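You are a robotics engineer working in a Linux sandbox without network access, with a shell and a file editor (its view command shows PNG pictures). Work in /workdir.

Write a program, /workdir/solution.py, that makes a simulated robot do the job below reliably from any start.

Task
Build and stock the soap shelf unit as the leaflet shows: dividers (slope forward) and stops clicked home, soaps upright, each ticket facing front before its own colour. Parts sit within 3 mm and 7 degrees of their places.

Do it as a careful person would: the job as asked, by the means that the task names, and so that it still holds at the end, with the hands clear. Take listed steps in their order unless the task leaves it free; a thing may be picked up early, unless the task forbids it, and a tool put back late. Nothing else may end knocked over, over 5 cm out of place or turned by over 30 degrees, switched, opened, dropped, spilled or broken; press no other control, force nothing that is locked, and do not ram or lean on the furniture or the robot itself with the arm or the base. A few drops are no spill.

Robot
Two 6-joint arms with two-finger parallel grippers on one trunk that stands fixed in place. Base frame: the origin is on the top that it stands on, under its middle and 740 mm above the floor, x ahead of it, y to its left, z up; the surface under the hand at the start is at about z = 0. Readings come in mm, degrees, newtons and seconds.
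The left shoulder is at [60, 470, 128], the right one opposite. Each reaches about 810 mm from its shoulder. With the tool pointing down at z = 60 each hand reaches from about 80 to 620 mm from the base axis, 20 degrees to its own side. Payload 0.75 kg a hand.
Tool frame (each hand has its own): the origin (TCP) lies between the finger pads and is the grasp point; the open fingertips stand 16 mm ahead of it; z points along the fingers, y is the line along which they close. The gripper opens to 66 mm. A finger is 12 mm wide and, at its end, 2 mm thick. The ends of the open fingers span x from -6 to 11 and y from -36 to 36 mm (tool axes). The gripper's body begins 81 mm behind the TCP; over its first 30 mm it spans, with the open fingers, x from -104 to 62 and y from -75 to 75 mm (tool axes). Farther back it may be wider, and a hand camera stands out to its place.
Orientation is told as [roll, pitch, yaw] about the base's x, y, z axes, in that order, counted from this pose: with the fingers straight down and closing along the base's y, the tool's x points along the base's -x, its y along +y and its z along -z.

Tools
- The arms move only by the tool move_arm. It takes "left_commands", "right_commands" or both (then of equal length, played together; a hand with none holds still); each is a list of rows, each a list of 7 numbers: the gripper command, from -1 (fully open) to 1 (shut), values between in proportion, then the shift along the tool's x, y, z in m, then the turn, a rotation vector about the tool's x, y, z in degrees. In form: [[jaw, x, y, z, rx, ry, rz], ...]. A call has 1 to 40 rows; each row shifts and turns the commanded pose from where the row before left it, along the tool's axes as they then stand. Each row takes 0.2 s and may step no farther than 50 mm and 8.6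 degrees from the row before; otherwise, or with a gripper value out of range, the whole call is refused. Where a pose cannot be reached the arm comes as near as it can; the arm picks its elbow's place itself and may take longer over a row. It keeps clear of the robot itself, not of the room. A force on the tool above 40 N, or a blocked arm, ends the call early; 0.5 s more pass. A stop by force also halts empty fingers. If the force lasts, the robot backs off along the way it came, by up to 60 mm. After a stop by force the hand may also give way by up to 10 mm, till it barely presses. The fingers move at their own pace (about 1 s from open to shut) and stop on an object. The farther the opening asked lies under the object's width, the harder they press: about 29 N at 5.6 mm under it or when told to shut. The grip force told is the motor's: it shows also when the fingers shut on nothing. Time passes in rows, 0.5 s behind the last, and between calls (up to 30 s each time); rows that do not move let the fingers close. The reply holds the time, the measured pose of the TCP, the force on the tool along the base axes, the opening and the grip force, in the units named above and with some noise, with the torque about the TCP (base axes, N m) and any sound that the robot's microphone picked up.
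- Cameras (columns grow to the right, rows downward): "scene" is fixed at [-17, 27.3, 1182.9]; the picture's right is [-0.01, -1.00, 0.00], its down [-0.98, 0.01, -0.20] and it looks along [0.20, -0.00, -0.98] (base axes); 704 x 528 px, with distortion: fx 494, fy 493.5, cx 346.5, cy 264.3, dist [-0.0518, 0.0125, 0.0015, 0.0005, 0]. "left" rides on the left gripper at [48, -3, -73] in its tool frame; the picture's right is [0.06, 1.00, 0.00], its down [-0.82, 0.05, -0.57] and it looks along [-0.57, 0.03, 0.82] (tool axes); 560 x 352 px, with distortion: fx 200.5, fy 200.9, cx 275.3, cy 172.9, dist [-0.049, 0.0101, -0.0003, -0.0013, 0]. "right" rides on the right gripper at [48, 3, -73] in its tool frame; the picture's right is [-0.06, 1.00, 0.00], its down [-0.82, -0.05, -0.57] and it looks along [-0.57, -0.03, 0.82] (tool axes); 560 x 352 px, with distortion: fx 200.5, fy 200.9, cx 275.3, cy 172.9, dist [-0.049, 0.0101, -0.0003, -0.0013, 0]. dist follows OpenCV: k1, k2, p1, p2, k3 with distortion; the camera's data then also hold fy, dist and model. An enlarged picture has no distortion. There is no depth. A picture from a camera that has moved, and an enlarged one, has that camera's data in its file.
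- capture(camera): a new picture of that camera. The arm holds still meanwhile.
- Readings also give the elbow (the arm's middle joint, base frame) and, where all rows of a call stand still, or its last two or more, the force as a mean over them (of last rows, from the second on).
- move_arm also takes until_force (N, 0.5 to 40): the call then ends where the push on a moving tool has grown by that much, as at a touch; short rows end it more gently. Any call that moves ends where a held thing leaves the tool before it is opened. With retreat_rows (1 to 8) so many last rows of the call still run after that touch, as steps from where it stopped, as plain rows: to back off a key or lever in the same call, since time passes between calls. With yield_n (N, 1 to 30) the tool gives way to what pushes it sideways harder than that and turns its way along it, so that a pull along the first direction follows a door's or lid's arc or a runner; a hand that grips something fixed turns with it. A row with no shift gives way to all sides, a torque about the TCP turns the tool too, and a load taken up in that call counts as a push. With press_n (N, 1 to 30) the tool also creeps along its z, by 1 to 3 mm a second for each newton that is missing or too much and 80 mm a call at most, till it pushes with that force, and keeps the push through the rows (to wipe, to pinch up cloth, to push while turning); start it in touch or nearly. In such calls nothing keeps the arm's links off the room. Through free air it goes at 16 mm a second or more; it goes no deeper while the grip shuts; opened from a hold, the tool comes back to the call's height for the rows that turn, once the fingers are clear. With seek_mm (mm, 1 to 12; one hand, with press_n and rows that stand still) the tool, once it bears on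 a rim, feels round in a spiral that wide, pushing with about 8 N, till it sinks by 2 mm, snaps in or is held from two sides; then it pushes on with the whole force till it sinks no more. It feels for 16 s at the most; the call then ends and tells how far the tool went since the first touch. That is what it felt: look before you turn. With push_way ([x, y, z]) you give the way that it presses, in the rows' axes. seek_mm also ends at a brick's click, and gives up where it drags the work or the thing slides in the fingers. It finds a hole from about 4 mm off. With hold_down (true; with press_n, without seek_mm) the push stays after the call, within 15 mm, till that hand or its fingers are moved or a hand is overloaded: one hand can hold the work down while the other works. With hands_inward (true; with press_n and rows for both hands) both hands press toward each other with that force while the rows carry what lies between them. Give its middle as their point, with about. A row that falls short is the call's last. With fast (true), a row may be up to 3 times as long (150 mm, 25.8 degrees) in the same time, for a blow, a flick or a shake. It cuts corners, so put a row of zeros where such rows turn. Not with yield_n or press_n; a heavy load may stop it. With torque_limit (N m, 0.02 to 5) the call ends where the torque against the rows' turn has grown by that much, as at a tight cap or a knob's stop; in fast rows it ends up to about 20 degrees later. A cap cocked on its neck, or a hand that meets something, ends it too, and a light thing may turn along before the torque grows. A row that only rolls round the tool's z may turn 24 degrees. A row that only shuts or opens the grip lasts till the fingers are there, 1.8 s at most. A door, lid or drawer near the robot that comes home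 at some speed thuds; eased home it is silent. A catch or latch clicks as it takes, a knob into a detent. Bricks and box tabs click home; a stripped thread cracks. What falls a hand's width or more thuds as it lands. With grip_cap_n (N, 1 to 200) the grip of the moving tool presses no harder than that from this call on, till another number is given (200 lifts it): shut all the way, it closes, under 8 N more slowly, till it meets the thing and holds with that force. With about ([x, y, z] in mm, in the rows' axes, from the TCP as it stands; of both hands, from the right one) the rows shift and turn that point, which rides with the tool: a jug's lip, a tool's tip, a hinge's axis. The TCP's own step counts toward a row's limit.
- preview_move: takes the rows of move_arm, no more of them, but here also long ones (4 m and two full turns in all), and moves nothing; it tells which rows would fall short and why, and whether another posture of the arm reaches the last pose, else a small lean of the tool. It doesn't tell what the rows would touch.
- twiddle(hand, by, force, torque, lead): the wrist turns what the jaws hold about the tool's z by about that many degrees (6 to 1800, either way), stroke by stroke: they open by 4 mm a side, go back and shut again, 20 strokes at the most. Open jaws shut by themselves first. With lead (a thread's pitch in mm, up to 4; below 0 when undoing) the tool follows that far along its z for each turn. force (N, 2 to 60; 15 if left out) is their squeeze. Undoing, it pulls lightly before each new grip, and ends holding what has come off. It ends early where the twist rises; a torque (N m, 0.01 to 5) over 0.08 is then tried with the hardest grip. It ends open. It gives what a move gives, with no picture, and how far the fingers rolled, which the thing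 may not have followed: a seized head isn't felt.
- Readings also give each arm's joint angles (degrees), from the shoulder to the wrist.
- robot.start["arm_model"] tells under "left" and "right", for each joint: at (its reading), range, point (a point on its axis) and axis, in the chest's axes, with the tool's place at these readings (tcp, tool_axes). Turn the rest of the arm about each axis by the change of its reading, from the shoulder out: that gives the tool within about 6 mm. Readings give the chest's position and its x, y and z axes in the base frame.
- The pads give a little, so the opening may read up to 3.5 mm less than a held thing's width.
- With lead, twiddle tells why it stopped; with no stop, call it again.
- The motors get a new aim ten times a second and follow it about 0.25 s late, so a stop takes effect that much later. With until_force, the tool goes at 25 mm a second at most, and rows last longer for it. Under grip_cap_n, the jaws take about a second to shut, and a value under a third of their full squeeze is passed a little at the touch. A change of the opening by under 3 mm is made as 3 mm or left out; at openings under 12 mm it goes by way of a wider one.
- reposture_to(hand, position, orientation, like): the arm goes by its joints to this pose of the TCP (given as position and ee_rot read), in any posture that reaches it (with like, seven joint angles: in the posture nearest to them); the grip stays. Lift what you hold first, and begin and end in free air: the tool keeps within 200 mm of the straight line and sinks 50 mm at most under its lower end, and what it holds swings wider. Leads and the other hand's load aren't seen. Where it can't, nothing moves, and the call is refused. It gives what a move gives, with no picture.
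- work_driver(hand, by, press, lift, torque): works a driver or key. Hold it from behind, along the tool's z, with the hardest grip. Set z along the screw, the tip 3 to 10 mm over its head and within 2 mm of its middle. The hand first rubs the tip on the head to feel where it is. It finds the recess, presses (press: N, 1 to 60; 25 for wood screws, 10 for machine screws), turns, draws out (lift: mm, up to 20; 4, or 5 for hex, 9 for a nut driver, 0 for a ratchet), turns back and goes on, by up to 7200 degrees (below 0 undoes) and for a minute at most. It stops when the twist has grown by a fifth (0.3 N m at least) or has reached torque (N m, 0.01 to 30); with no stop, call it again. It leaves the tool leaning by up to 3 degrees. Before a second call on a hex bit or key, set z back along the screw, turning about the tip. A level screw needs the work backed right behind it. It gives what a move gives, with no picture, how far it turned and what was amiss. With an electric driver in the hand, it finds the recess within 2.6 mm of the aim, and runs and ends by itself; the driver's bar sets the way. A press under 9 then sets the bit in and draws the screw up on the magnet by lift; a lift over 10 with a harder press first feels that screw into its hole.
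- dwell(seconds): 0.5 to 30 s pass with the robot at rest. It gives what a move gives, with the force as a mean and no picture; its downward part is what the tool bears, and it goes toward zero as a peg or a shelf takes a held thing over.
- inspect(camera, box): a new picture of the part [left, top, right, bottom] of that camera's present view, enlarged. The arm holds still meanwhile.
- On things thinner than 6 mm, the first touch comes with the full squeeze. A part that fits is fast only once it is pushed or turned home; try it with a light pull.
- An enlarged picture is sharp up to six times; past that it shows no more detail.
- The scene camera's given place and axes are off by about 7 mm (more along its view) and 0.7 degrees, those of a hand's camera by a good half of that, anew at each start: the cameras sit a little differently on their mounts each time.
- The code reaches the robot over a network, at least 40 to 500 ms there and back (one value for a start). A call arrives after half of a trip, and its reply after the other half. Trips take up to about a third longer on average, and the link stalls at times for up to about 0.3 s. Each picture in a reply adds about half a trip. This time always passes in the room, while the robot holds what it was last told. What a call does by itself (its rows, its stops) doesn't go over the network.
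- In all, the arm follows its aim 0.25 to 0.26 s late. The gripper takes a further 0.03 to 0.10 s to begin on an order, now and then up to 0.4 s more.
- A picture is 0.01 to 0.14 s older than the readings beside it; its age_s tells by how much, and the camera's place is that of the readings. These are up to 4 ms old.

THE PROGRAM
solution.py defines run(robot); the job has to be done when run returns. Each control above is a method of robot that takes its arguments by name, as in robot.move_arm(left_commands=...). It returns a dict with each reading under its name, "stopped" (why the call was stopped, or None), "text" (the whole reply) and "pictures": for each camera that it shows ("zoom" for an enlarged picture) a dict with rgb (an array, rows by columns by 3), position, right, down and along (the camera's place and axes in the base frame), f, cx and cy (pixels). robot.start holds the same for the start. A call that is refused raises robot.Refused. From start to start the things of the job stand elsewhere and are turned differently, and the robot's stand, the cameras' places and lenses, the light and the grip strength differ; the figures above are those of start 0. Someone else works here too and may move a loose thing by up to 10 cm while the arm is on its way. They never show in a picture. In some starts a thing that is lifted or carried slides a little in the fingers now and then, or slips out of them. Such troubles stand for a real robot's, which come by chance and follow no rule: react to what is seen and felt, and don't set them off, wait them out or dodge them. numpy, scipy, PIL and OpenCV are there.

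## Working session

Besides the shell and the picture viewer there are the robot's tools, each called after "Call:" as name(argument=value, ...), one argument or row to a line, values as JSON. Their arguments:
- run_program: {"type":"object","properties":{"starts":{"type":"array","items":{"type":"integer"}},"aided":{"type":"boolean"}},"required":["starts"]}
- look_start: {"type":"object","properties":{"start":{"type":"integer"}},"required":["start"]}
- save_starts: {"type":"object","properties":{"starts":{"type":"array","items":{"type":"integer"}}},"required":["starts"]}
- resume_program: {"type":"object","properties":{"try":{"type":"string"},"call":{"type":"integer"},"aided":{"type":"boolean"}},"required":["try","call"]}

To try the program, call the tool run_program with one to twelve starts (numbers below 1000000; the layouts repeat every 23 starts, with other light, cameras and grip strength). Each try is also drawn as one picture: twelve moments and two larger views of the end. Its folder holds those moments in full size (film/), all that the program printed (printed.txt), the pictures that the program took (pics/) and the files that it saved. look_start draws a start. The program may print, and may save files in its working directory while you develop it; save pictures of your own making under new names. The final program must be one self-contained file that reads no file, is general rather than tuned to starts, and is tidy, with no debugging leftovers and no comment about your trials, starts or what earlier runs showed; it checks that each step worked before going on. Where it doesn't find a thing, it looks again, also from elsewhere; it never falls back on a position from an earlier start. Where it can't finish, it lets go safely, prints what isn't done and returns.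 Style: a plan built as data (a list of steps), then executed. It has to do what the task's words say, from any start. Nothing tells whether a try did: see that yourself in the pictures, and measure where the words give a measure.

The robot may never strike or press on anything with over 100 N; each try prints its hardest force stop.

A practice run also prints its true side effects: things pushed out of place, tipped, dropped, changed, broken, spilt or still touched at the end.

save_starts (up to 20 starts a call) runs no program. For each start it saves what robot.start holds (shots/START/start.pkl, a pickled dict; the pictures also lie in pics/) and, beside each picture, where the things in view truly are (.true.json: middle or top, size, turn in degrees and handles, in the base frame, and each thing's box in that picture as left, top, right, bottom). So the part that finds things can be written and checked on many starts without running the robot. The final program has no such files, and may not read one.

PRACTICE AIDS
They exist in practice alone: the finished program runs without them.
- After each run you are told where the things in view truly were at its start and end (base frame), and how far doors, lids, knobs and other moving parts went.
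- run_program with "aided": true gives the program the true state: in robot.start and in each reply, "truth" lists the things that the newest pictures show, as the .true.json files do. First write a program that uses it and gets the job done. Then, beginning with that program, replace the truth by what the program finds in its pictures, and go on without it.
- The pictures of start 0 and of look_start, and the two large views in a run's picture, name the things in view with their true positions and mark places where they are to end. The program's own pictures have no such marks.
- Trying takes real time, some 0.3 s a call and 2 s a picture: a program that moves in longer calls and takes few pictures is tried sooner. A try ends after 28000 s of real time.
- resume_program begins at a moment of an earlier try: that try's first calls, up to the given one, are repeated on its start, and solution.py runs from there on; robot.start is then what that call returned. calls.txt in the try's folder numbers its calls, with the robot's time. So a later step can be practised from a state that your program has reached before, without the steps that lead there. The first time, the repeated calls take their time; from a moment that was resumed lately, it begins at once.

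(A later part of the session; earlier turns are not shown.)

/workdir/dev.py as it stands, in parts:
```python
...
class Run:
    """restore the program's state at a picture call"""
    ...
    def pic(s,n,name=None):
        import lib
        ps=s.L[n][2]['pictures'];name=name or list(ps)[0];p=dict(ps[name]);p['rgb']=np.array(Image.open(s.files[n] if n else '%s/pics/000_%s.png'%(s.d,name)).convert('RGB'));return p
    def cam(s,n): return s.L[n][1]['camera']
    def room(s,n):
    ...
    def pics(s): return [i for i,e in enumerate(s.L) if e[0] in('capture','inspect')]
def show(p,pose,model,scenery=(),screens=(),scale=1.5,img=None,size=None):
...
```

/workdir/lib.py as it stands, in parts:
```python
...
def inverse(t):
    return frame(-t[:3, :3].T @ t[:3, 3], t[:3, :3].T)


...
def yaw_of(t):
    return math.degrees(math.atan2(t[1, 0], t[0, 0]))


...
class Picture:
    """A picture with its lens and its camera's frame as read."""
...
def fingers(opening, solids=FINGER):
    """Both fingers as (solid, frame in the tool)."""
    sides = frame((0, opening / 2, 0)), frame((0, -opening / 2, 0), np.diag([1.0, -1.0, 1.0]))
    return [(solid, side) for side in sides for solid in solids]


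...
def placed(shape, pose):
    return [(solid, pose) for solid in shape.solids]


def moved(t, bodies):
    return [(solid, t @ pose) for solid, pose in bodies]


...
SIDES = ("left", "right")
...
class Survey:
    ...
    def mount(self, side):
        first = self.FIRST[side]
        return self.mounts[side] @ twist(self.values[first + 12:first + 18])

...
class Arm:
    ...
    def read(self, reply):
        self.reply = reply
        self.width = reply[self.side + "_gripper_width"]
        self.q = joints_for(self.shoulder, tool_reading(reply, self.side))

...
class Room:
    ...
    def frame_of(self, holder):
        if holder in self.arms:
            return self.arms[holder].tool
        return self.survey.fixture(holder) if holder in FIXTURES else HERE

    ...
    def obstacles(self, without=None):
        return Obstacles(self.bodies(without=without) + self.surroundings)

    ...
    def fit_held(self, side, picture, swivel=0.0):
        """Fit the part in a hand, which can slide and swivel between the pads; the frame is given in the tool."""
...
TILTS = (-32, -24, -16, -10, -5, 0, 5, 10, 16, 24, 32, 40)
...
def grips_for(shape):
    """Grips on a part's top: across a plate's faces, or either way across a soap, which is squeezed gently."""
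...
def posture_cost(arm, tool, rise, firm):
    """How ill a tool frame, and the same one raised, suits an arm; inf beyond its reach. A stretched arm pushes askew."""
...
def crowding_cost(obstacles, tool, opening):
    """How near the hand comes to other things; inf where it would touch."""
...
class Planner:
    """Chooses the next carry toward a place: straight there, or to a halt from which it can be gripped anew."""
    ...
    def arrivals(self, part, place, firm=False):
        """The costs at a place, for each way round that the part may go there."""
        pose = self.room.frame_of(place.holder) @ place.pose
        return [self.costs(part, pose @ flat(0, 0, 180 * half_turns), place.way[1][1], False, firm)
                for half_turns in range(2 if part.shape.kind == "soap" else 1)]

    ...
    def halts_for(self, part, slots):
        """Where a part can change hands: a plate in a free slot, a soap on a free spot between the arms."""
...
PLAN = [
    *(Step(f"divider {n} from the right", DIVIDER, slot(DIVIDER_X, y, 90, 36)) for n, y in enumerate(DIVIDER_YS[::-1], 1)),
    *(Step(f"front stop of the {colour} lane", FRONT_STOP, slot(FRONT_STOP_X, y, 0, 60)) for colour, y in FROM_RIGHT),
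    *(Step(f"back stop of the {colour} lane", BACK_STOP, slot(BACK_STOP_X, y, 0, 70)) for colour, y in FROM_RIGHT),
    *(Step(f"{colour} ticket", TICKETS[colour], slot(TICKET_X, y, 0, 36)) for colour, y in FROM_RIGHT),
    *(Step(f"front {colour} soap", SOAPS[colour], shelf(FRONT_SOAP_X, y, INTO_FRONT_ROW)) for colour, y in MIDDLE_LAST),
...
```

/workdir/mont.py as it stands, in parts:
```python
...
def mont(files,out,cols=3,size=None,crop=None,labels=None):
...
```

```bash
cd /workdir; cat /tmp/c5.py; cat /tmp/a1.py; cat /tmp/k1.py; cat mont.py; cat /tmp/p1.py
```

```text
import sys,time;sys.path.insert(0,'/workdir')
from dev import *
import lib
ims=[];rs={}
for a in sys.argv[1:]:
    d,n=a.split(':');n=int(n);d='%03d_start%s'%(int(d.split('.')[0]),d.split('.')[1]);r=rs.setdefault(d,None) or Run(d);rs[d]=r
    R=r.room(n);c=r.cam(n);p=lib.Picture(r.pic(n));A=R.arms[c];M=lib.inverse(R.survey.mount(c))
    if A.load: part=A.load;P=M@R.fit_held(c,p).pose
    else:
        part=min((q for q in R.parts if q.shape.kind=='soap'),key=lambda q:np.linalg.norm(lib.apply(R.pose_of(q),(0,0,70))[:2]-(A.tool[:2,3]+A.tool[:2,2]*10)))
        P=lib.inverse(R.survey.camera(c,p))@R.fit_part(c,p,part,lib.spread((6,6,1.2),(.15,.15,5))).pose
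    im=show(p,P,lib.placed(part.shape,lib.HERE),[],lib.moved(M,lib.fingers(A.width)),scale=2.0)
    u=p.project(lib.apply(P,(0,0,60)))*2;x=int(np.clip(u[0]-200,0,im.shape[1]-400));y=int(np.clip(u[1]-200,0,im.shape[0]-400))
    ims.append(im[y:y+400,x:x+400])
mont(ims,"/workdir/m1.png",3,labels=sys.argv[1:])
import sys;sys.path.insert(0,'/workdir')
from dev import *
ims=[];rs={}
for a in sys.argv[1:]:
    d,n=a.split(':');d='%03d_start%s'%(int(d.split('.')[0]),d.split('.')[1]);r=rs.setdefault(d,None) or Run(d);rs[d]=r
    im=showall(r,int(n),size=640);ims.append(im)
mont(ims,'/workdir/m1.png',2,labels=sys.argv[1:])
import re,sys,numpy as np
for s in sys.argv[2:]:
    hops=[];cur=None
    for l in open(f'/workdir/runs/{sys.argv[1]}_start{s}/log.txt'):
        if ' HOP ' in l or 'ONWARD' in l: cur=dict(n=l.split()[0],h=[],kind='',stop=False);hops.append(cur)
        if cur is None: continue
        if 'left the tool' in l and '!!' in l: cur['h'].append('OUT')
        if ' seat ' in l or 'settle' in l and len(cur['h'])>=3: cur['stop']=True
        m=re.search(r'hold \S+ (\D+) \[.*\] \d+ \S+ ?(true-believed \[(.*)\] yaw \S+ tilt (\S+))?',l)
        if m and not cur['stop']:
            cur['kind']=m[1][0]
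            if m[2]: v=np.array(m[3].split(),float);cur['h'].append(f'{v[2]:.0f}/{m[4]}')
            else: cur['h'].append('?')
    print(s,' '.join(f"{h['kind']}{h['n']}:{','.join(h['h'])}" for h in hops if h['h']))
import sys
from PIL import Image, ImageDraw
def mont(files,out,cols=3,size=None,crop=None,labels=None):
    ims=[Image.open(f).convert('RGB') if isinstance(f,str) else Image.fromarray(f) for f in files]
    if crop: ims=[i.crop(crop) for i in ims]
    if size: ims=[i.resize(size,Image.LANCZOS) for i in ims]
    w=max(i.width for i in ims);h=max(i.height for i in ims)
    rows=(len(ims)+cols-1)//cols
    M=Image.new('RGB',(w*cols,h*rows))
    for k,i in enumerate(ims):
        M.paste(i,((k%cols)*w,(k//cols)*h))
        l=labels[k] if labels else (files[k][-28:] if isinstance(files[k],str) else str(k))
        ImageDraw.Draw(M).text(((k%cols)*w+3,(k//cols)*h+3),l,fill=(255,255,0))
    M.save(out)
if __name__=='__main__':
    mont(sys.argv[3:],sys.argv[1],int(sys.argv[2]))
import sys,time; sys.path.insert(0,'/workdir')
from dev import *; from lib import *
class Fake:
    def __init__(s,st): s.start=st
def setup(n):
    s=pickle.load(open(f'/workdir/shots/{n}/start.pkl','rb'));p=Picture(s['pictures']['scene'])
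    tr=json.load(open(f'/workdir/shots/{n}/pics/000_scene.true.json'))['things']
    _,B=find_base(p,p.pose,BENCH,np.arange(-20,21,2));_,Rk=find_rack(p,p.pose)
    g=[x for x in tr if x['name']=='green price ticket'][0];off=np.array(g['centre'][:2])-Rk[:2,3]
    J=Job(Fake(s));R=J.room
    R.survey.set_fixture('base',flat(*(B[:2,3]+off)));R.survey.set_fixture('rack',flat(*g['centre'][:2],g['yaw']+90))
    R.surroundings=keep_outs(R.frame_of('base'),R.frame_of('rack'))
    for x in tr:
        if 'soap' in x['name']: R.parts.append(Part(SOAPS[x['name'].split()[0]],'table',flat(*x['centre'][:2],x['yaw']+90)))
    return J
def gname(g,shape):
    i=grips_for(shape).index(g);return 'WwSsTt'[i//12+(0 if shape.kind=='soap' else 4)]+str(TILTS[i%12])
if __name__=='__main__':
  for n in map(int,sys.argv[1:]):
    J=setup(n);R=J.room;t=time.time();o=f"{n} base {R.frame_of('base')[:2,3].round()} rack {R.frame_of('rack')[:2,3]} soaps {len(R.parts)-13}:";hops=0
    for step in PLAN:
        o+=' |'
        for k in range(4):
            if J.done(step):break
            parts=[p for p in R.parts if p.shape is step.shape and not p.home];parts=[p for p in parts if p.holder=='base'] or parts
            if not parts: o+=' none';break
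            halts=[x for kk,x in SLOTS if kk==step.shape.kind and x is not step.place and not J.occupant(x)]
            try: h=J.planner.next_hop(parts,step.place,halts)
            except Trouble: o+=' FAIL';break
            h.part.holder,h.part.pose=h.place.holder,h.place.pose;h.part.home=h.place.holder=='base' and distance(h.place.pose,step.place.pose)<1
            o+=f" {h.side[0].upper()}{gname(h.grip,step.shape)}:{h.cost:.0f}{'' if h.place.holder=='base' else h.place.holder[0]}";hops+=1
    print(o,'hops',hops,f'{time.time()-t:.0f}s',flush=True)
```

```bash
cd /workdir; cat > /tmp/t2.py <<'E'
import sys,pickle,glob,numpy as np,collections
for d in sorted(sum((glob.glob('/workdir/runs/%s*'%a) for a in sys.argv[1:]),[])):
    L=pickle.load(open(d+'/log.pkl','rb'))
    seen=collections.defaultdict(list)
    for n,e in enumerate(L):
        for t in e[2].get('truth') or []:
            c=np.array(t['centre'],float);k=t['name']
            if 'soap carton' in k and abs(c[2]-42)>1: continue
            if any(w in k for w in('ticket','stop','divider')) and not (abs(c[2]-23)<1 or abs(c[2]-35.5)<1.2): continue
            if any(w in k for w in('ticket','stop','divider')): continue
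            if not any(np.linalg.norm(s[0]-c)<6 for s in seen[k]): seen[k].append((c,n))
    print(d[-11:],{k[:9]:[(*s[0][:2].astype(int).tolist(),s[1]) for s in v] for k,v in seen.items() if len(v)>(2 if 'soap carton' in k or k=='pump' else 1)})
print(list(seen))
E
python3 /tmp/t2.py 012 013 014 015; python3 /tmp/c5.py 15.4:513 15.4:548 15.4:551
```

```text
Traceback (most recent call last):
  File "/tmp/t2.py", line 3, in <module>
    L=pickle.load(open(d+'/log.pkl','rb'))
                  ~~~~^^^^^^^^^^^^^^^^^^^
FileNotFoundError: [Errno 2] No such file or directory: '/workdir/runs/012_start4/log.pkl'
```

```bash
cd /workdir; python3 /tmp/t2.py 013 014 015
```

```text
/013_start0 {}
/013_start1 {'green soa': [(372, -155, 0), (272, -240, 0), (163, -5, 632)]}
/013_start2 {}
/013_start3 {}
/013_start6 {}
/013_start7 {}
/013_start8 {}
/013_start9 {'green soa': [(320, -326, 0), (254, -248, 0), (143, -55, 1189)]}
/014_start0 {}
/014_start6 {}
/014_start9 {}
015_start10 {}
015_start11 {}
015_start12 {}
015_start13 {}
015_start14 {}
015_start15 {}
015_start16 {}
015_start17 {}
/015_start3 {}
/015_start4 {}
/015_start5 {'green soa': [(433, -110, 0), (420, -193, 0), (133, 90, 591)]}
/015_start8 {}
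['green soap carton', 'pink soap carton', 'orange soap carton']
```

View /workdir/m1.png

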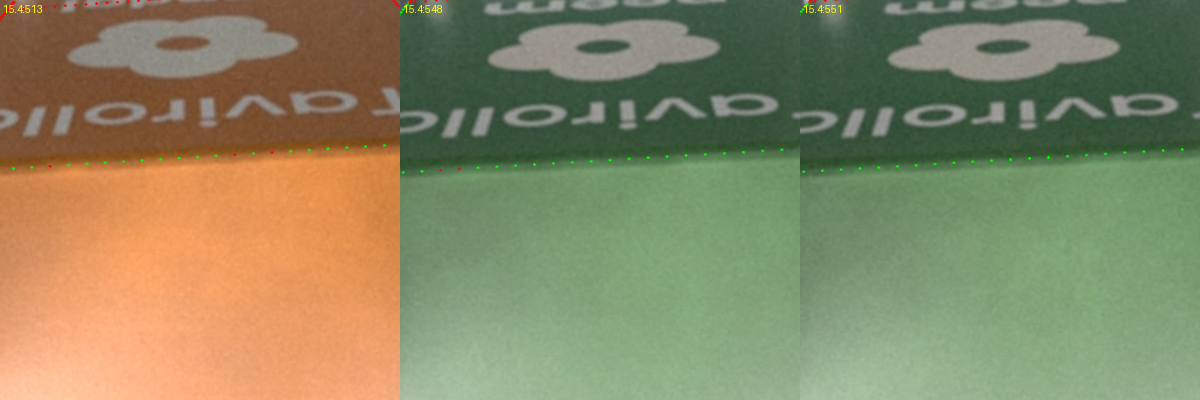

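```bash
cd /workdir; cat > /tmp/c6.py <<'E'
import sys,time;sys.path.insert(0,'/workdir')
from dev import *
import lib
ims=[];rs={}
for a in sys.argv[1:]:
    d,n=a.split(':');n=int(n);d='%03d_start%s'%(int(d.split('.')[0]),d.split('.')[1]);r=rs.setdefault(d,None) or Run(d);rs[d]=r
    R=r.room(n);c=r.cam(n);p=lib.Picture(r.pic(n));A=R.arms[c];M=lib.inverse(R.survey.mount(c))
    part=A.load;f=R.fit_held(c,p);P=M@f.pose;print(a,p.size,f.seen,f.share,f.proof)
    ims.append(show(p,P,lib.placed(part.shape,lib.HERE),[],lib.moved(M,lib.fingers(A.width)),size=600))
mont(ims,"/workdir/m1.png",2,labels=sys.argv[1:])
E
python3 /tmp/c6.py 15.4:513 15.4:512 15.4:551 15.4:550
```

```text
15.4:513 [560 350] 116 0.4445357436318818 0.5374629304269464
15.4:512 [560 352] 144 0.5393988627132416 0.569604316729205
15.4:551 [560 350] 123 0.38772455089820357 0.3418467267166179
15.4:550 [560 352] 135 0.42576419213973793 0.38027865634217595
```

View /workdir/m1.png

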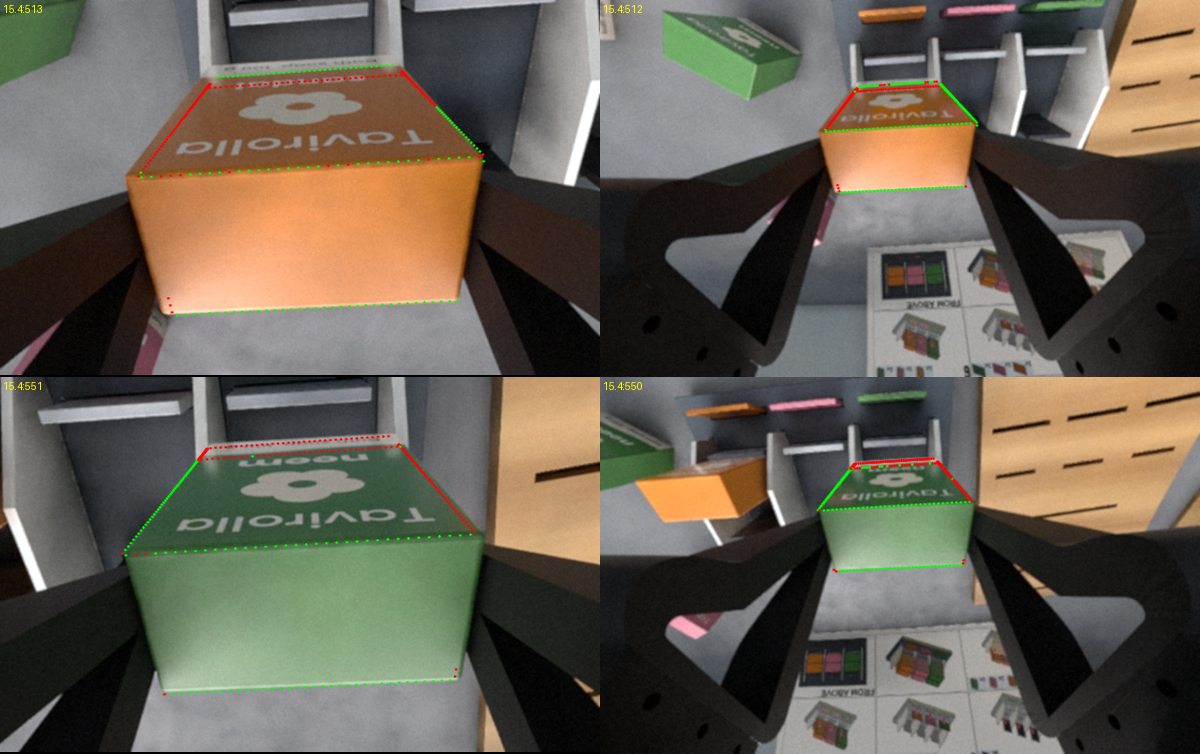

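```bash
cd /workdir; cat /tmp/c2.py; awk '$1>=359 && $1<=369' runs/015_start14/log.txt | cut -c1-150; python3 /tmp/c6.py 15.14:362 15.14:365 15.14:378 15.14:397 15.14:412 15.14:364
```

```text
import sys,time;sys.path.insert(0,'/workdir')
from dev import *
import lib
ims=[];rs={}
for a in sys.argv[1:]:
    d,n=a.split(':');n=int(n);d='%03d_start%s'%(int(d.split('.')[0]),d.split('.')[1]);r=rs.setdefault(d,None) or Run(d);rs[d]=r
    R=r.room(n);c=r.cam(n);p=lib.Picture(r.pic(n));A=R.arms[c];f=R.fit_held(c,p)
    M=lib.inverse(R.survey.mount(c))
    im=show(p,M@f.pose,lib.placed(A.load.shape,lib.HERE),[],lib.moved(M,lib.fingers(A.width,lib.FINGER_SEEN[:1])),size=560)
    raw=cv2.resize(np.clip(p.rgb*(150/np.percentile(p.rgb,80)),0,255).astype(np.uint8),im.shape[1::-1])
    ims+=[im[:,130:430]]

mont(ims,"/workdir/m1.png",4)
 359   514   go [ 0.4 -0.4  1.8  0.  -0.3  0.1]
 359   514   held [ 0.  -0.5 -0.1  0.3  0.   0. ]
 360   518   travel [ 1.8 -0.8  0.3 -0.1  0.2  0.1]
 361   518   fit left base [-0.7  0.9  0.   0.1  0.2 -0.1] 588 0.58
 362   518   hold 2.9 back stop [-0.4  0.1 -0.1  0.   0.2  0. ] 103 0.68 
 363   522   go [-0.4  0.2 -0.7  0.2  0.2  0.2]
 364   522   fit left base [-0.4  0.5 -0.3 -0.1  0.   0. ] 570 0.75
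 365   522   hold 2.9 back stop [ 0.9  5.8 -1.6  6.3 -0.5  1.1] 81 0.67 
 367   524   settle 2 [-1.7 -5.5  0.8 -6.1  0.6 -0.9] -> [ 0.4 -0.1  2.8  0.3  0.3  0.2]
 368   526   go [ 0.1  0.  -2.1  0.2  0.1  0.2]
 369   527   push 5 [ 0.3  0.2  0.  -0.1 -0.1 -0.1] [ 1.7 -2.9  8.1]
15.14:362 [560 350] 103 0.6017897091722596 0.6823929980503048
15.14:365 [560 350] 81 0.8825831702544031 0.6666301131561828
15.14:378 [560 350] 91 0.630484988452656 0.5723929821836613
15.14:397 [560 350] 57 0.8133704735376044 0.665480375897829
15.14:412 [560 350] 48 0.6554404145077719 0.27978565848349174
15.14:364 [560 352] 87 0.7312312312312312 0.3622444553122999
```

View /workdir/m1.png

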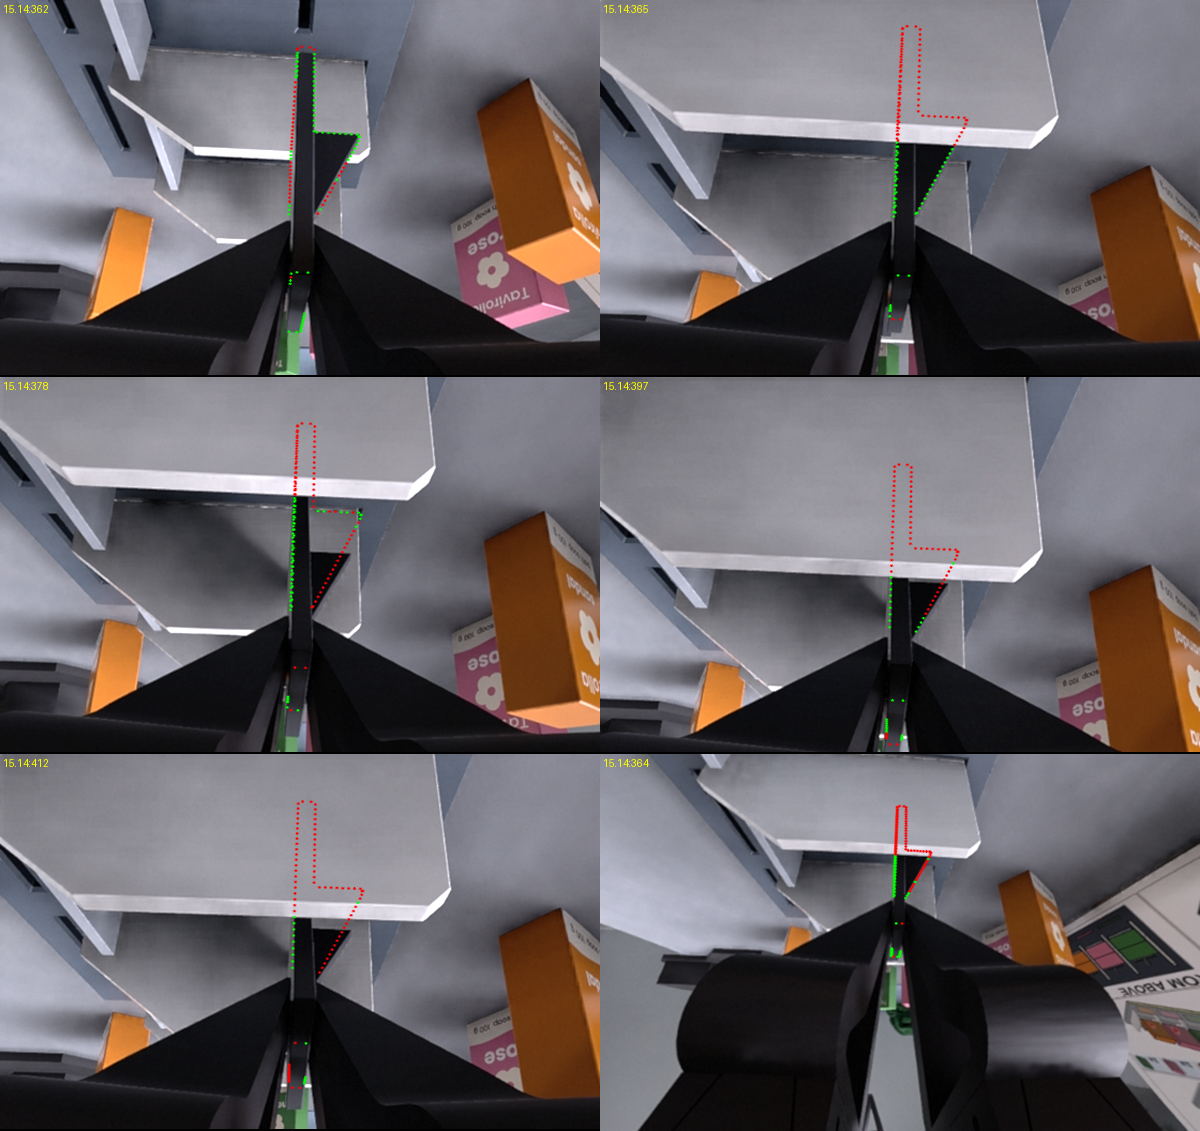

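```bash
cd /workdir; cat > /tmp/t3.py <<'E'
import sys;sys.path.insert(0,'/workdir')
from dev import *;from lib import *
r=Run('015_start8');n=[i for i in r.pics() if i<=677][-1];R=r.room(n);P=Planner(R)
part=[p for p in R.parts if p.holder=='table'][0];print(part.pose[:2,3],yaw_of(part.pose),R.frame_of('rack')[:2,3],yaw_of(R.frame_of('rack')))
def gname(g,shape):
    i=grips_for(shape).index(g);return 'WwSsTt'[i//12]+str(TILTS[i%12])
ob=R.obstacles(part)
for side in SIDES:
  for g in grips_for(part.shape):
    t=part.pose@g.tool;pc=posture_cost(R.arms[side],t,15,False)
    if pc<np.inf: print(side,gname(g,part.shape),'%.1f'%pc,'%.1f'%crowding_cost(ob,t,g.approach),end=' | ')
print()
place=PLAN[-1].place
for a in P.arrivals(part,place): print({(k[0][0],gname(k[1],part.shape)):round(float(v),1) for k,v in a.items()})
print([(h.pose[:2,3]) for h in P.halts_for(part,[])])
E
python3 /tmp/t3.py; cat > /tmp/t4.py <<'E'
import glob,re,collections
c=collections.Counter()
for f in sorted(glob.glob('/workdir/runs/01[345]*/log.txt')):
    L=open(f).read().split('\n');mx=0
    for i,l in enumerate(L):
        if 'snap' in l and '!!' in l:
            m=re.search(r'push (\d+)',L[i+1]);k=m[1] if m else 'go';c[k]+=1
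            if m and int(k)>=30: print(f[-24:-8],L[i+1],L[i-1])
print(c)
E
python3 /tmp/t4.py
```

```text
[399.09  61.93] -3.7728982319091577 [152.15 227.05] 2.133997982065263
left W-16 1.8 2.4 | left W-10 0.5 0.0 | left W-5 0.1 0.0 | left W0 0.1 0.0 | left W5 0.1 0.0 | left W10 0.1 0.0 | left W16 0.1 0.0 | left W24 0.2 2.0 | left W32 0.3 inf | left W40 0.3 inf | left w-32 0.5 inf | left w-24 0.6 inf | left w-16 0.7 0.0 | left w-10 0.7 0.0 | left w-5 0.7 0.0 | left w0 0.8 0.0 | left w5 0.8 0.0 | left w10 1.0 0.0 | left w16 2.1 0.0 | left S-10 0.6 0.0 | left S-5 0.1 0.0 | left S0 0.1 0.0 | left S5 0.1 0.0 | left S10 0.1 0.0 | left S16 0.1 0.0 | left S24 0.2 0.0 | left S32 0.2 2.6 | left S40 0.3 inf | left s-32 0.5 inf | left s-24 0.6 0.6 | left s-16 0.7 0.0 | left s-10 0.7 0.0 | left s-5 0.7 0.0 | left s0 0.8 0.0 | left s5 0.8 0.0 | left s10 1.1 0.0 | left s16 2.3 0.0 | left T-32 0.5 0.0 | left T-24 0.6 0.0 | left T-16 0.7 0.0 | left T-10 0.8 0.0 | left T-5 0.8 0.0 | left T0 0.8 0.0 | left T5 0.9 0.0 | left T10 1.1 0.0 | left T16 2.3 0.0 | left t-16 2.0 0.0 | left t-10 0.6 0.0 | left t-5 0.1 0.0 | left t0 0.1 0.0 | left t5 0.1 0.0 | left t10 0.1 0.0 | left t16 0.1 0.0 | left t24 0.2 0.0 | left t32 0.2 0.0 | left t40 0.3 0.0 | right W40 1.8 inf | right S40 1.9 inf | right T24 0.4 0.0 | right T32 0.1 0.0 | right T40 0.3 0.5 | right t-32 0.8 0.0 | right t-24 1.1 0.0 | 
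{}
{}
[array([135.,   0.]), array([135.,   0.]), array([110.,   0.]), array([110.,   0.]), array([135.,  30.]), array([135.,  30.]), array([135., -30.]), array([135., -30.])]
Counter({'12': 101, '18': 62, '5': 27, '24': 7, 'go': 4, '0': 3})
```

```bash
cd /workdir; python3 - <<'E'
import pickle
L=pickle.load(open('runs/015_start8/log.pkl','rb'))
T=[e[2]['truth'] for e in L if e[2].get('truth')]
print(len(T),T[-1][:3],[len(t) for t in T[-30:]])
E
ls runs/015_start8 runs/015_start8/film | head -40; grep -E "put|STEP (front|back) [a-z]* soap" runs/015_start8/log.txt | tail -13; awk '$1>=618 && $1<=647' runs/015_start8/log.txt | cut -c1-150
```

```text
713 [{'name': 'green price ticket', 'centre': [226.0, 14.0, 26.0], 'size': [48.0, 3.0, 34.0], 'yaw': -90.0, 'tilt': 0, 'foot_top_z': [9.0, 43.0]}, {'name': 'green soap carton', 'centre': [299.0, 15.0, 60.0], 'size': [54.0, 27.0, 84.0], 'yaw': -90.0, 'tilt': 0, 'foot_top_z': [18.0, 102.0]}, {'name': 'green soap carton', 'centre': [271.0, 14.0, 60.0], 'size': [54.0, 27.0, 84.0], 'yaw': -90.0, 'tilt': 0, 'foot_top_z': [18.0, 102.0]}] [16, 16, 16, 16, 16, 16, 16, 16, 16, 16, 16, 16, 16, 16, 16, 16, 16, 16, 16, 16, 16, 16, 16, 16, 16, 16, 16, 16, 16, 16]
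runs/015_start8:
calls.txt
film
film.png
log.pkl
log.txt
pics
printed.txt
solution.py

runs/015_start8/film:
00_0s.png
01_82s.png
02_244s.png
03_441s.png
04_566s.png
05_720s.png
06_900s.png
07_905s.png
08_909s.png
09_913s.png
10_919s.png
11_922s.png
 480   637   put [0. 0. 0. 0. 0. 0.]
 480   637 STEP front orange soap
 511   679   put [-0.1  1.5  0.   0.   0.   0. ]
 511   679 STEP front green soap
 546   720   put [-0.1  0.3  0.   0.   0.  -0.2]
 546   720 STEP front pink soap
 582   765   put [   2.8    1.     0.     0.     0.  -179.7]
 612   805   put [  1.1  -0.6   0.    0.    0.  179.8]
 612   805 STEP back orange soap
 646   852   put [ 0.7  2.3  0.   0.   0.  -1.3]
 646   852 STEP back green soap
 675   893   put [ -0.5   1.1   0.    0.    0.  179.6]
 675   893 STEP back pink soap
 618   819   part soap [ 0.  -0.1 -0.6 -0.1  0.  -0.4] 262 0.77 true-believed [ 1.  -6.9  0. ] yaw -159.0 tilt 0
 618   819   settle 0 [ 0.1 -0.3 -0.9 -0.1  0.3 -0.3] -> [ 0.1 -0.3 -0.9 -0.1  0.3 -0.3]
 619   820   go [ 1.2 -0.1 -0.3 -0.3  0.2  0. ]
 620   820   part soap [ 0.   0.  -0.8 -0.1 -0.1  0. ] 227 0.70 true-believed [ 1.  -6.9  0. ] yaw -159.0 tilt 0
 621   821   settle 1 [ 1.3 -0.8 -0.1 -0.4  0.3  0. ] -> [ 0.1  0.7 -0.7 -0.1  0.6  0. ]
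 624   824   jaw 0 53.80 9.70 [ 0.1 -0.1  0.1  0.   0.   0.1]
 625   826   go [ 0.3  0.3  3.4  0.1 -0.2  0.1]
 625   826   held [ 0.7  0.  -0.7  0.  -0.1  0. ]
 627   836   travel [-0.9 -2.1  0.4 -0.1  0.2 -0.2]
 628   836   fit right base [ 0.8  0.5 -0.3  0.  -0.1  0.3] 592 0.46
 629   836   hold 53.8 soap [-0.8  0.7  0.5  0.5  0.6  0.6] 212 0.72 true-believed [ 2.7 -4.2  0.3] yaw 90.0 tilt 1
 630   838   go [-0.9 -1.   1.8  0.2 -0.1  0. ]
 631   838   fit right base [-0.4  0.6 -0.2  0.  -0.2 -0.2] 583 0.49
 632   838   hold 53.8 soap [-0.3 -0.5 -0.1 -0.2  0.1  0.1] 198 0.54 true-believed [ 2.4 -3.8 -0.3] yaw 90.0 tilt 1
 633   840   settle 1 [-3.  -0.9  2.6  0.4 -0.3 -0.6] -> [-0.5 -0.6  1.6  0.4 -0.5 -0.2]
 634   842   go [0.1 0.2 1.6 0.  0.  0. ]
 635   842   fit right base [ 0.5  0.6 -0.1  0.2 -0.1  0.1] 545 0.46
 636   844   go [ 0.  -0.6 -0.2 -0.1  0.2  0. ]
 637   844   fit right base [-0.1  0.4 -0.6  0.2 -0.3 -0.1] 576 0.49
 638   846   go [-0.6 -1.8 -0.1 -0.4  0.2  0. ]
 639   846   fit right base [ 0.4  0.5 -0.3  0.2  0.   0.1] 640 0.60
 641   848   settle 2 [-0.9 -2.4  0.5 -0.4  0.6  0.1] -> [ 0.1 -1.2  0.4 -0.3  0.5  0.2]
 642   848   go [-0.3 -1.6 -2.6 -0.5  0.2 -0.1]
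 642   848   seat True (0, 0) 1.14
 644   851   jaw 57 56.70 0.10 [ 0.9 -0.4 -0.1  0.3  0.1 -0.1]
 645   852   go [-0.6 -0.6  1.3 -0.4  0.2 -0.1]
 646   852   fit right base [ 0.4  0.3 -0.4  0.1 -0.1  0.1] 760 0.46
 646   852   part soap [ 0.7  2.3 -0.2  0.   0.1 -1.3] 198 0.73 true-believed [ 3.6 -1.3  0. ] yaw 90.0 tilt 0
 646   852   put [ 0.7  2.3  0.   0.   0.  -1.3]
 646   852 STEP END back orange soap True
 646   852 STEP back green soap
```

```bash
cd /workdir; cat > /tmp/e1.py <<'E'
"""final true errors of soaps in the base frame (from the last truth of an aided run)"""
import sys,pickle,glob,numpy as np
for d in sorted(sum((glob.glob('/workdir/runs/%s*'%a) for a in sys.argv[1:]),[])):
    L=pickle.load(open(d+'/log.pkl','rb'));T=[e[2]['truth'] for e in L if e[2].get('truth')][-1]
    D=np.array(sorted([t['centre'][:2] for t in T if t['name']=='divider' and t['centre'][2]==38],key=lambda c:c[1]))
    if len(D)<4: print(d,'dividers',len(D));continue
    tk=np.array([t['centre'][:2] for t in T if 'ticket' in t['name']]).mean(0)
    bx=(D[:,0].mean()-9.1+tk[0]+57.1)/2;by=D[:,1].mean();o=[]
    for t in T:
        if 'soap' in t['name']:
            y=t['centre'][1]-by-dict(g=64,p=0,o=-64)[t['name'][0]];x=t['centre'][0]-bx;r='F' if x<2 else 'B';x-=-12.2 if x<2 else 16.5
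            o.append((r+t['name'][0],'%+.1f,%+.1f%s'%(x,y,'!' if np.hypot(x,y)>2.2 else ' ')))
    print(d[-11:],' '.join(a+b for a,b in sorted(o)))
E
python3 /tmp/e1.py 014 015
```

```text
/014_start0 Bg-0.7,+0.0  Bo-0.7,-1.0  Bp-0.7,-1.0  Fg+0.0,+1.0  Fo+0.0,+1.0  Fp+1.0,+1.0 
/014_start6 Bg-0.8,+0.0  Bo+0.2,+0.0  Bp+0.2,-1.0  Fg-0.1,+1.0  Fo-1.1,+0.0  Fp-0.1,+1.0 
/014_start9 Bg-0.5,+0.0  Bo-0.5,+1.0  Bp+0.5,+0.0  Fg-0.8,+0.0  Fo+0.2,+0.0  Fp+0.2,+3.0!
015_start10 Bg+0.5,+1.0  Bo-0.5,-1.0  Bp-0.5,+0.0  Fg+0.2,+0.0  Fo-0.8,-1.0  Fp+0.2,+2.0 
015_start11 Bg+0.5,+2.0  Bo-0.5,+0.0  Bp+0.5,+1.0  Fg+0.2,+1.0  Fo+0.2,+1.0  Fp+0.2,+1.0 
015_start12 Bg-0.5,+2.0  Bo-1.5,-1.0  Bp+0.5,+1.0  Fg-0.8,+1.0  Fo-0.8,+0.0  Fp-0.8,+0.0 
015_start13 Bg+0.5,-1.0  Bo+0.5,-1.0  Bp-0.5,-1.0  Fg-0.8,+0.0  Fo+0.2,-1.0  Fp-0.8,+0.0 
015_start14 Bg-0.6,+1.0  Bo-0.6,+0.0  Bp-1.6,+1.0  Fg+0.1,-1.0  Fo+0.1,+0.0  Fp+0.1,+1.0 
015_start15 Bg+0.5,+1.0  Bo+0.5,-1.0  Bp-0.5,+1.0  Fg-0.8,+0.0  Fo-0.8,-1.0  Fp+0.2,-1.0 
015_start16 Bg+0.5,-1.0  Bo+0.5,-2.0  Bp-0.5,-1.0  Fg+0.2,-1.0  Fo+0.2,+0.0  Fp+0.2,+0.0 
015_start17 Bg-1.5,+0.0  Bo-0.5,+1.0  Bp-0.5,-1.0  Fg-0.8,-1.0  Fo-0.8,+0.0  Fp-0.8,+1.0 
/015_start3 Bg-0.5,-1.0  Bo-0.5,-1.0  Bp-0.5,-2.0  Fg-0.8,+0.0  Fo+0.2,-1.0  Fp-0.8,+1.0 
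/015_start4 Bg-1.3,-533.0! Bp+102.7,-179.0! Fg-28.6,-245.0! Fo+0.4,-1.0  Fo-79.6,-258.0! Fp-219.6,-166.0!
/015_start5 Bg-0.5,+1.0  Bo-0.5,-1.0  Bp-0.5,+1.0  Fg+0.2,+0.0  Fo+0.2,+0.0  Fp-0.8,+0.0 
/015_start8 Bg-0.5,+1.0  Bo+0.5,+3.0! Bp+106.5,+109.0! Fg+0.2,+0.0  Fo+0.2,+2.0  Fp+1.2,+0.0 
```

View /workdir/runs/015_start14/film.png

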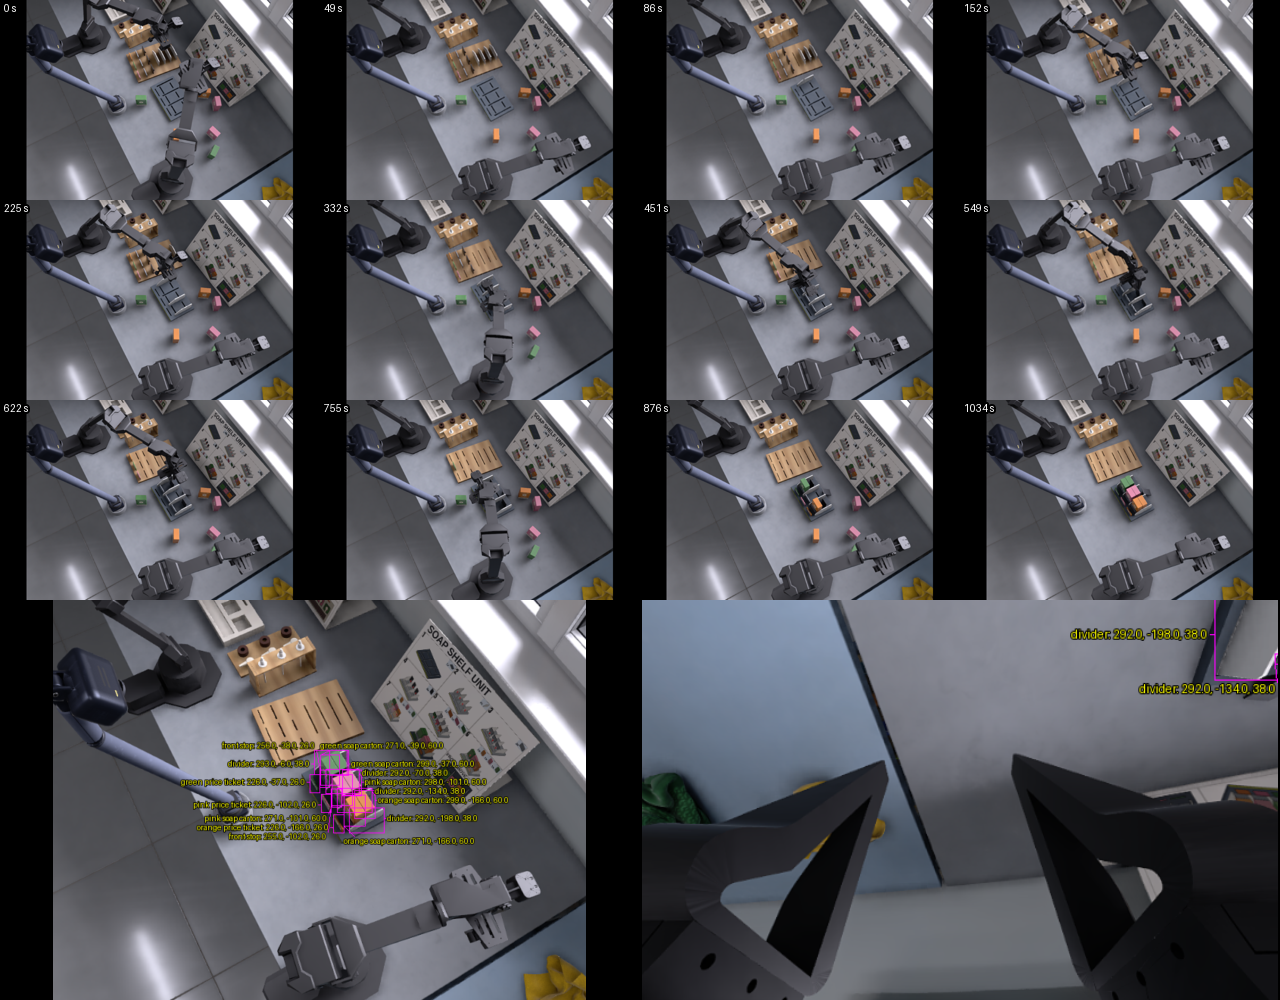

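```bash
cd /workdir; ls start0 start0/pics shots/0 shots/0/pics; python3 -c "
import json;d=json.load(open('shots/0/pics/000_scene.true.json'));print(d.keys());print({k:v for k,v in d.items() if k!='things'});print([t['name'] for t in d['things']])"; grep -E "put|STEP (front|back) [a-z]* soap|part soap.*tilt" runs/014_start9/log.txt | tail -32 | cut -c1-130
```

```text
shots/0:
pics
start.pkl

shots/0/pics:
000_left.json
000_left.png
000_left.true.json
000_right.json
000_right.png
000_right.true.json
000_scene.json
000_scene.png
000_scene.true.json

start0:
pics

start0/pics:
000_left.json
000_left.png
000_right.json
000_right.png
000_scene.json
000_scene.png
dict_keys(['time_s', 'things'])
{'time_s': 0.0}
['green price ticket', 'green soap carton', 'green soap carton', 'pink price ticket', 'pink soap carton', 'pink soap carton', 'orange price ticket', 'orange soap carton', 'orange soap carton', 'divider', 'divider', 'divider', 'divider', 'front stop', 'back stop', 'front stop']
 530   807   part soap [ 0.   0.2  0.3  0.   0.  -0.5] 193 0.92 true-believed [7.1 0.2 0. ] yaw -90.0 tilt 0
 530   807   put [ 0.   0.2  0.   0.   0.  -0.5]
 530   807 STEP front green soap
 534   817   part soap [-0.3  2.1 -0.4  0.   0.1  0.3] 222 0.73 true-believed [6.1 1.  0. ] yaw 99.0 tilt 0
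 536   818   part soap [ 0.4 -0.1 -0.3  0.   0.1 -0.2] 223 0.67 true-believed [ 6.8 -1.   0. ] yaw 99.0 tilt 0
 538   821   part soap [-0.2 -0.1 -0.1  0.   0.1  0. ] 205 0.60 true-believed [ 6.4 -1.   0. ] yaw 99.0 tilt 0
 562   853   part soap [-0.1  0.   0.5  0.   0.  -0.4] 165 0.80 true-believed [ 7. -0.  0.] yaw 90.0 tilt 0
 562   853   put [-0.1  0.   0.   0.   0.  -0.4]
 562   853 STEP front pink soap
 566   864   part soap [-1.2 -0.7  1.1  0.1  0.  -0.2] 121 1.00 true-believed [ 7.9 -0.3  0. ] yaw -103.0 tilt 0
 568   866   part soap [ 0.2  0.   0.6  0.1  0.  -0.1] 127 0.99 true-believed [ 6.5 -0.7  0. ] yaw -103.0 tilt 0
 570   868   part soap [-0.1 -0.1  0.6  0.1  0.   0.1] 159 0.98 true-believed [ 6.7 -0.7  0. ] yaw -103.0 tilt 0
 592   898   part soap [-0.4 -2.4  0.8  0.   0.  -0.4] 107 0.99 true-believed [6.7 3.  0. ] yaw -91.0 tilt 0
 592   898   put [  0.4   2.4   0.    0.    0.  179.6]
 592   898 STEP back orange soap
 596   911   part soap [ 1.  -0.2  0.1  0.   0.   0.1] 231 0.75 true-believed [ 6.4 -0.2  0. ] yaw -4.0 tilt 0
 598   913   part soap [ 0.1  0.1 -0.2  0.   0.   0. ] 254 0.79 true-believed [ 6.2 -1.2  0. ] yaw -4.0 tilt 0
 600   915   part soap [-0.1 -0.2  0.1  0.   0.   0.3] 277 0.88 true-believed [ 6.2 -1.3  0. ] yaw -4.0 tilt 0
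 621   946   part soap [-0.2  0.4  0.1  0.   0.  -0.1] 111 0.98 true-believed [6.3 0.7 0. ] yaw -90.0 tilt 0
 621   946   put [-0.2  0.4  0.   0.   0.  -0.1]
 621   946 STEP back green soap
 625   955   part soap [ 0.5  0.5 -0.3  0.   0.1  0.3] 236 0.78 true-believed [6.9 0.2 0. ] yaw -65.0 tilt 0
 627   957   part soap [ 0.1  0.1 -0.2  0.   0.1  0.1] 245 0.73 true-believed [ 6.7 -0.4  0. ] yaw -65.0 tilt 0
 629   959   part soap [ 0.1 -0.1  0.2  0.   0.1  0. ] 214 0.64 true-believed [ 6.7 -0.5  0. ] yaw -65.0 tilt 0
 650   989   part soap [-0.5  0.   0.3  0.   0.  -0.1] 105 0.90 true-believed [ 6.2 -0.6  0. ] yaw -90.0 tilt 0
 650   989   put [-0.5  0.   0.   0.   0.  -0.1]
 650   989 STEP back pink soap
 654  1000   part soap [ 0.2 -1.5 -1.1  0.   0.1  0.6] 240 0.76 true-believed [ 6.6 -0.   0. ] yaw 156.0 tilt 0
 656  1002   part soap [ 0.1  0.  -0.9  0.   0.1 -0.1] 257 0.78 true-believed [5.1 0.4 0. ] yaw 156.0 tilt 0
 659  1005   part soap [-0.2 -0.1 -0.9  0.   0.1 -0.2] 247 0.73 true-believed [5.1 0.3 0. ] yaw 156.0 tilt 0
 681  1035   part soap [ 0.5  0.   0.6  0.   0.  -0.2] 104 0.89 true-believed [ 7.  -0.6  0. ] yaw 90.0 tilt 0
 681  1035   put [ 0.5  0.   0.   0.   0.  -0.2]
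```

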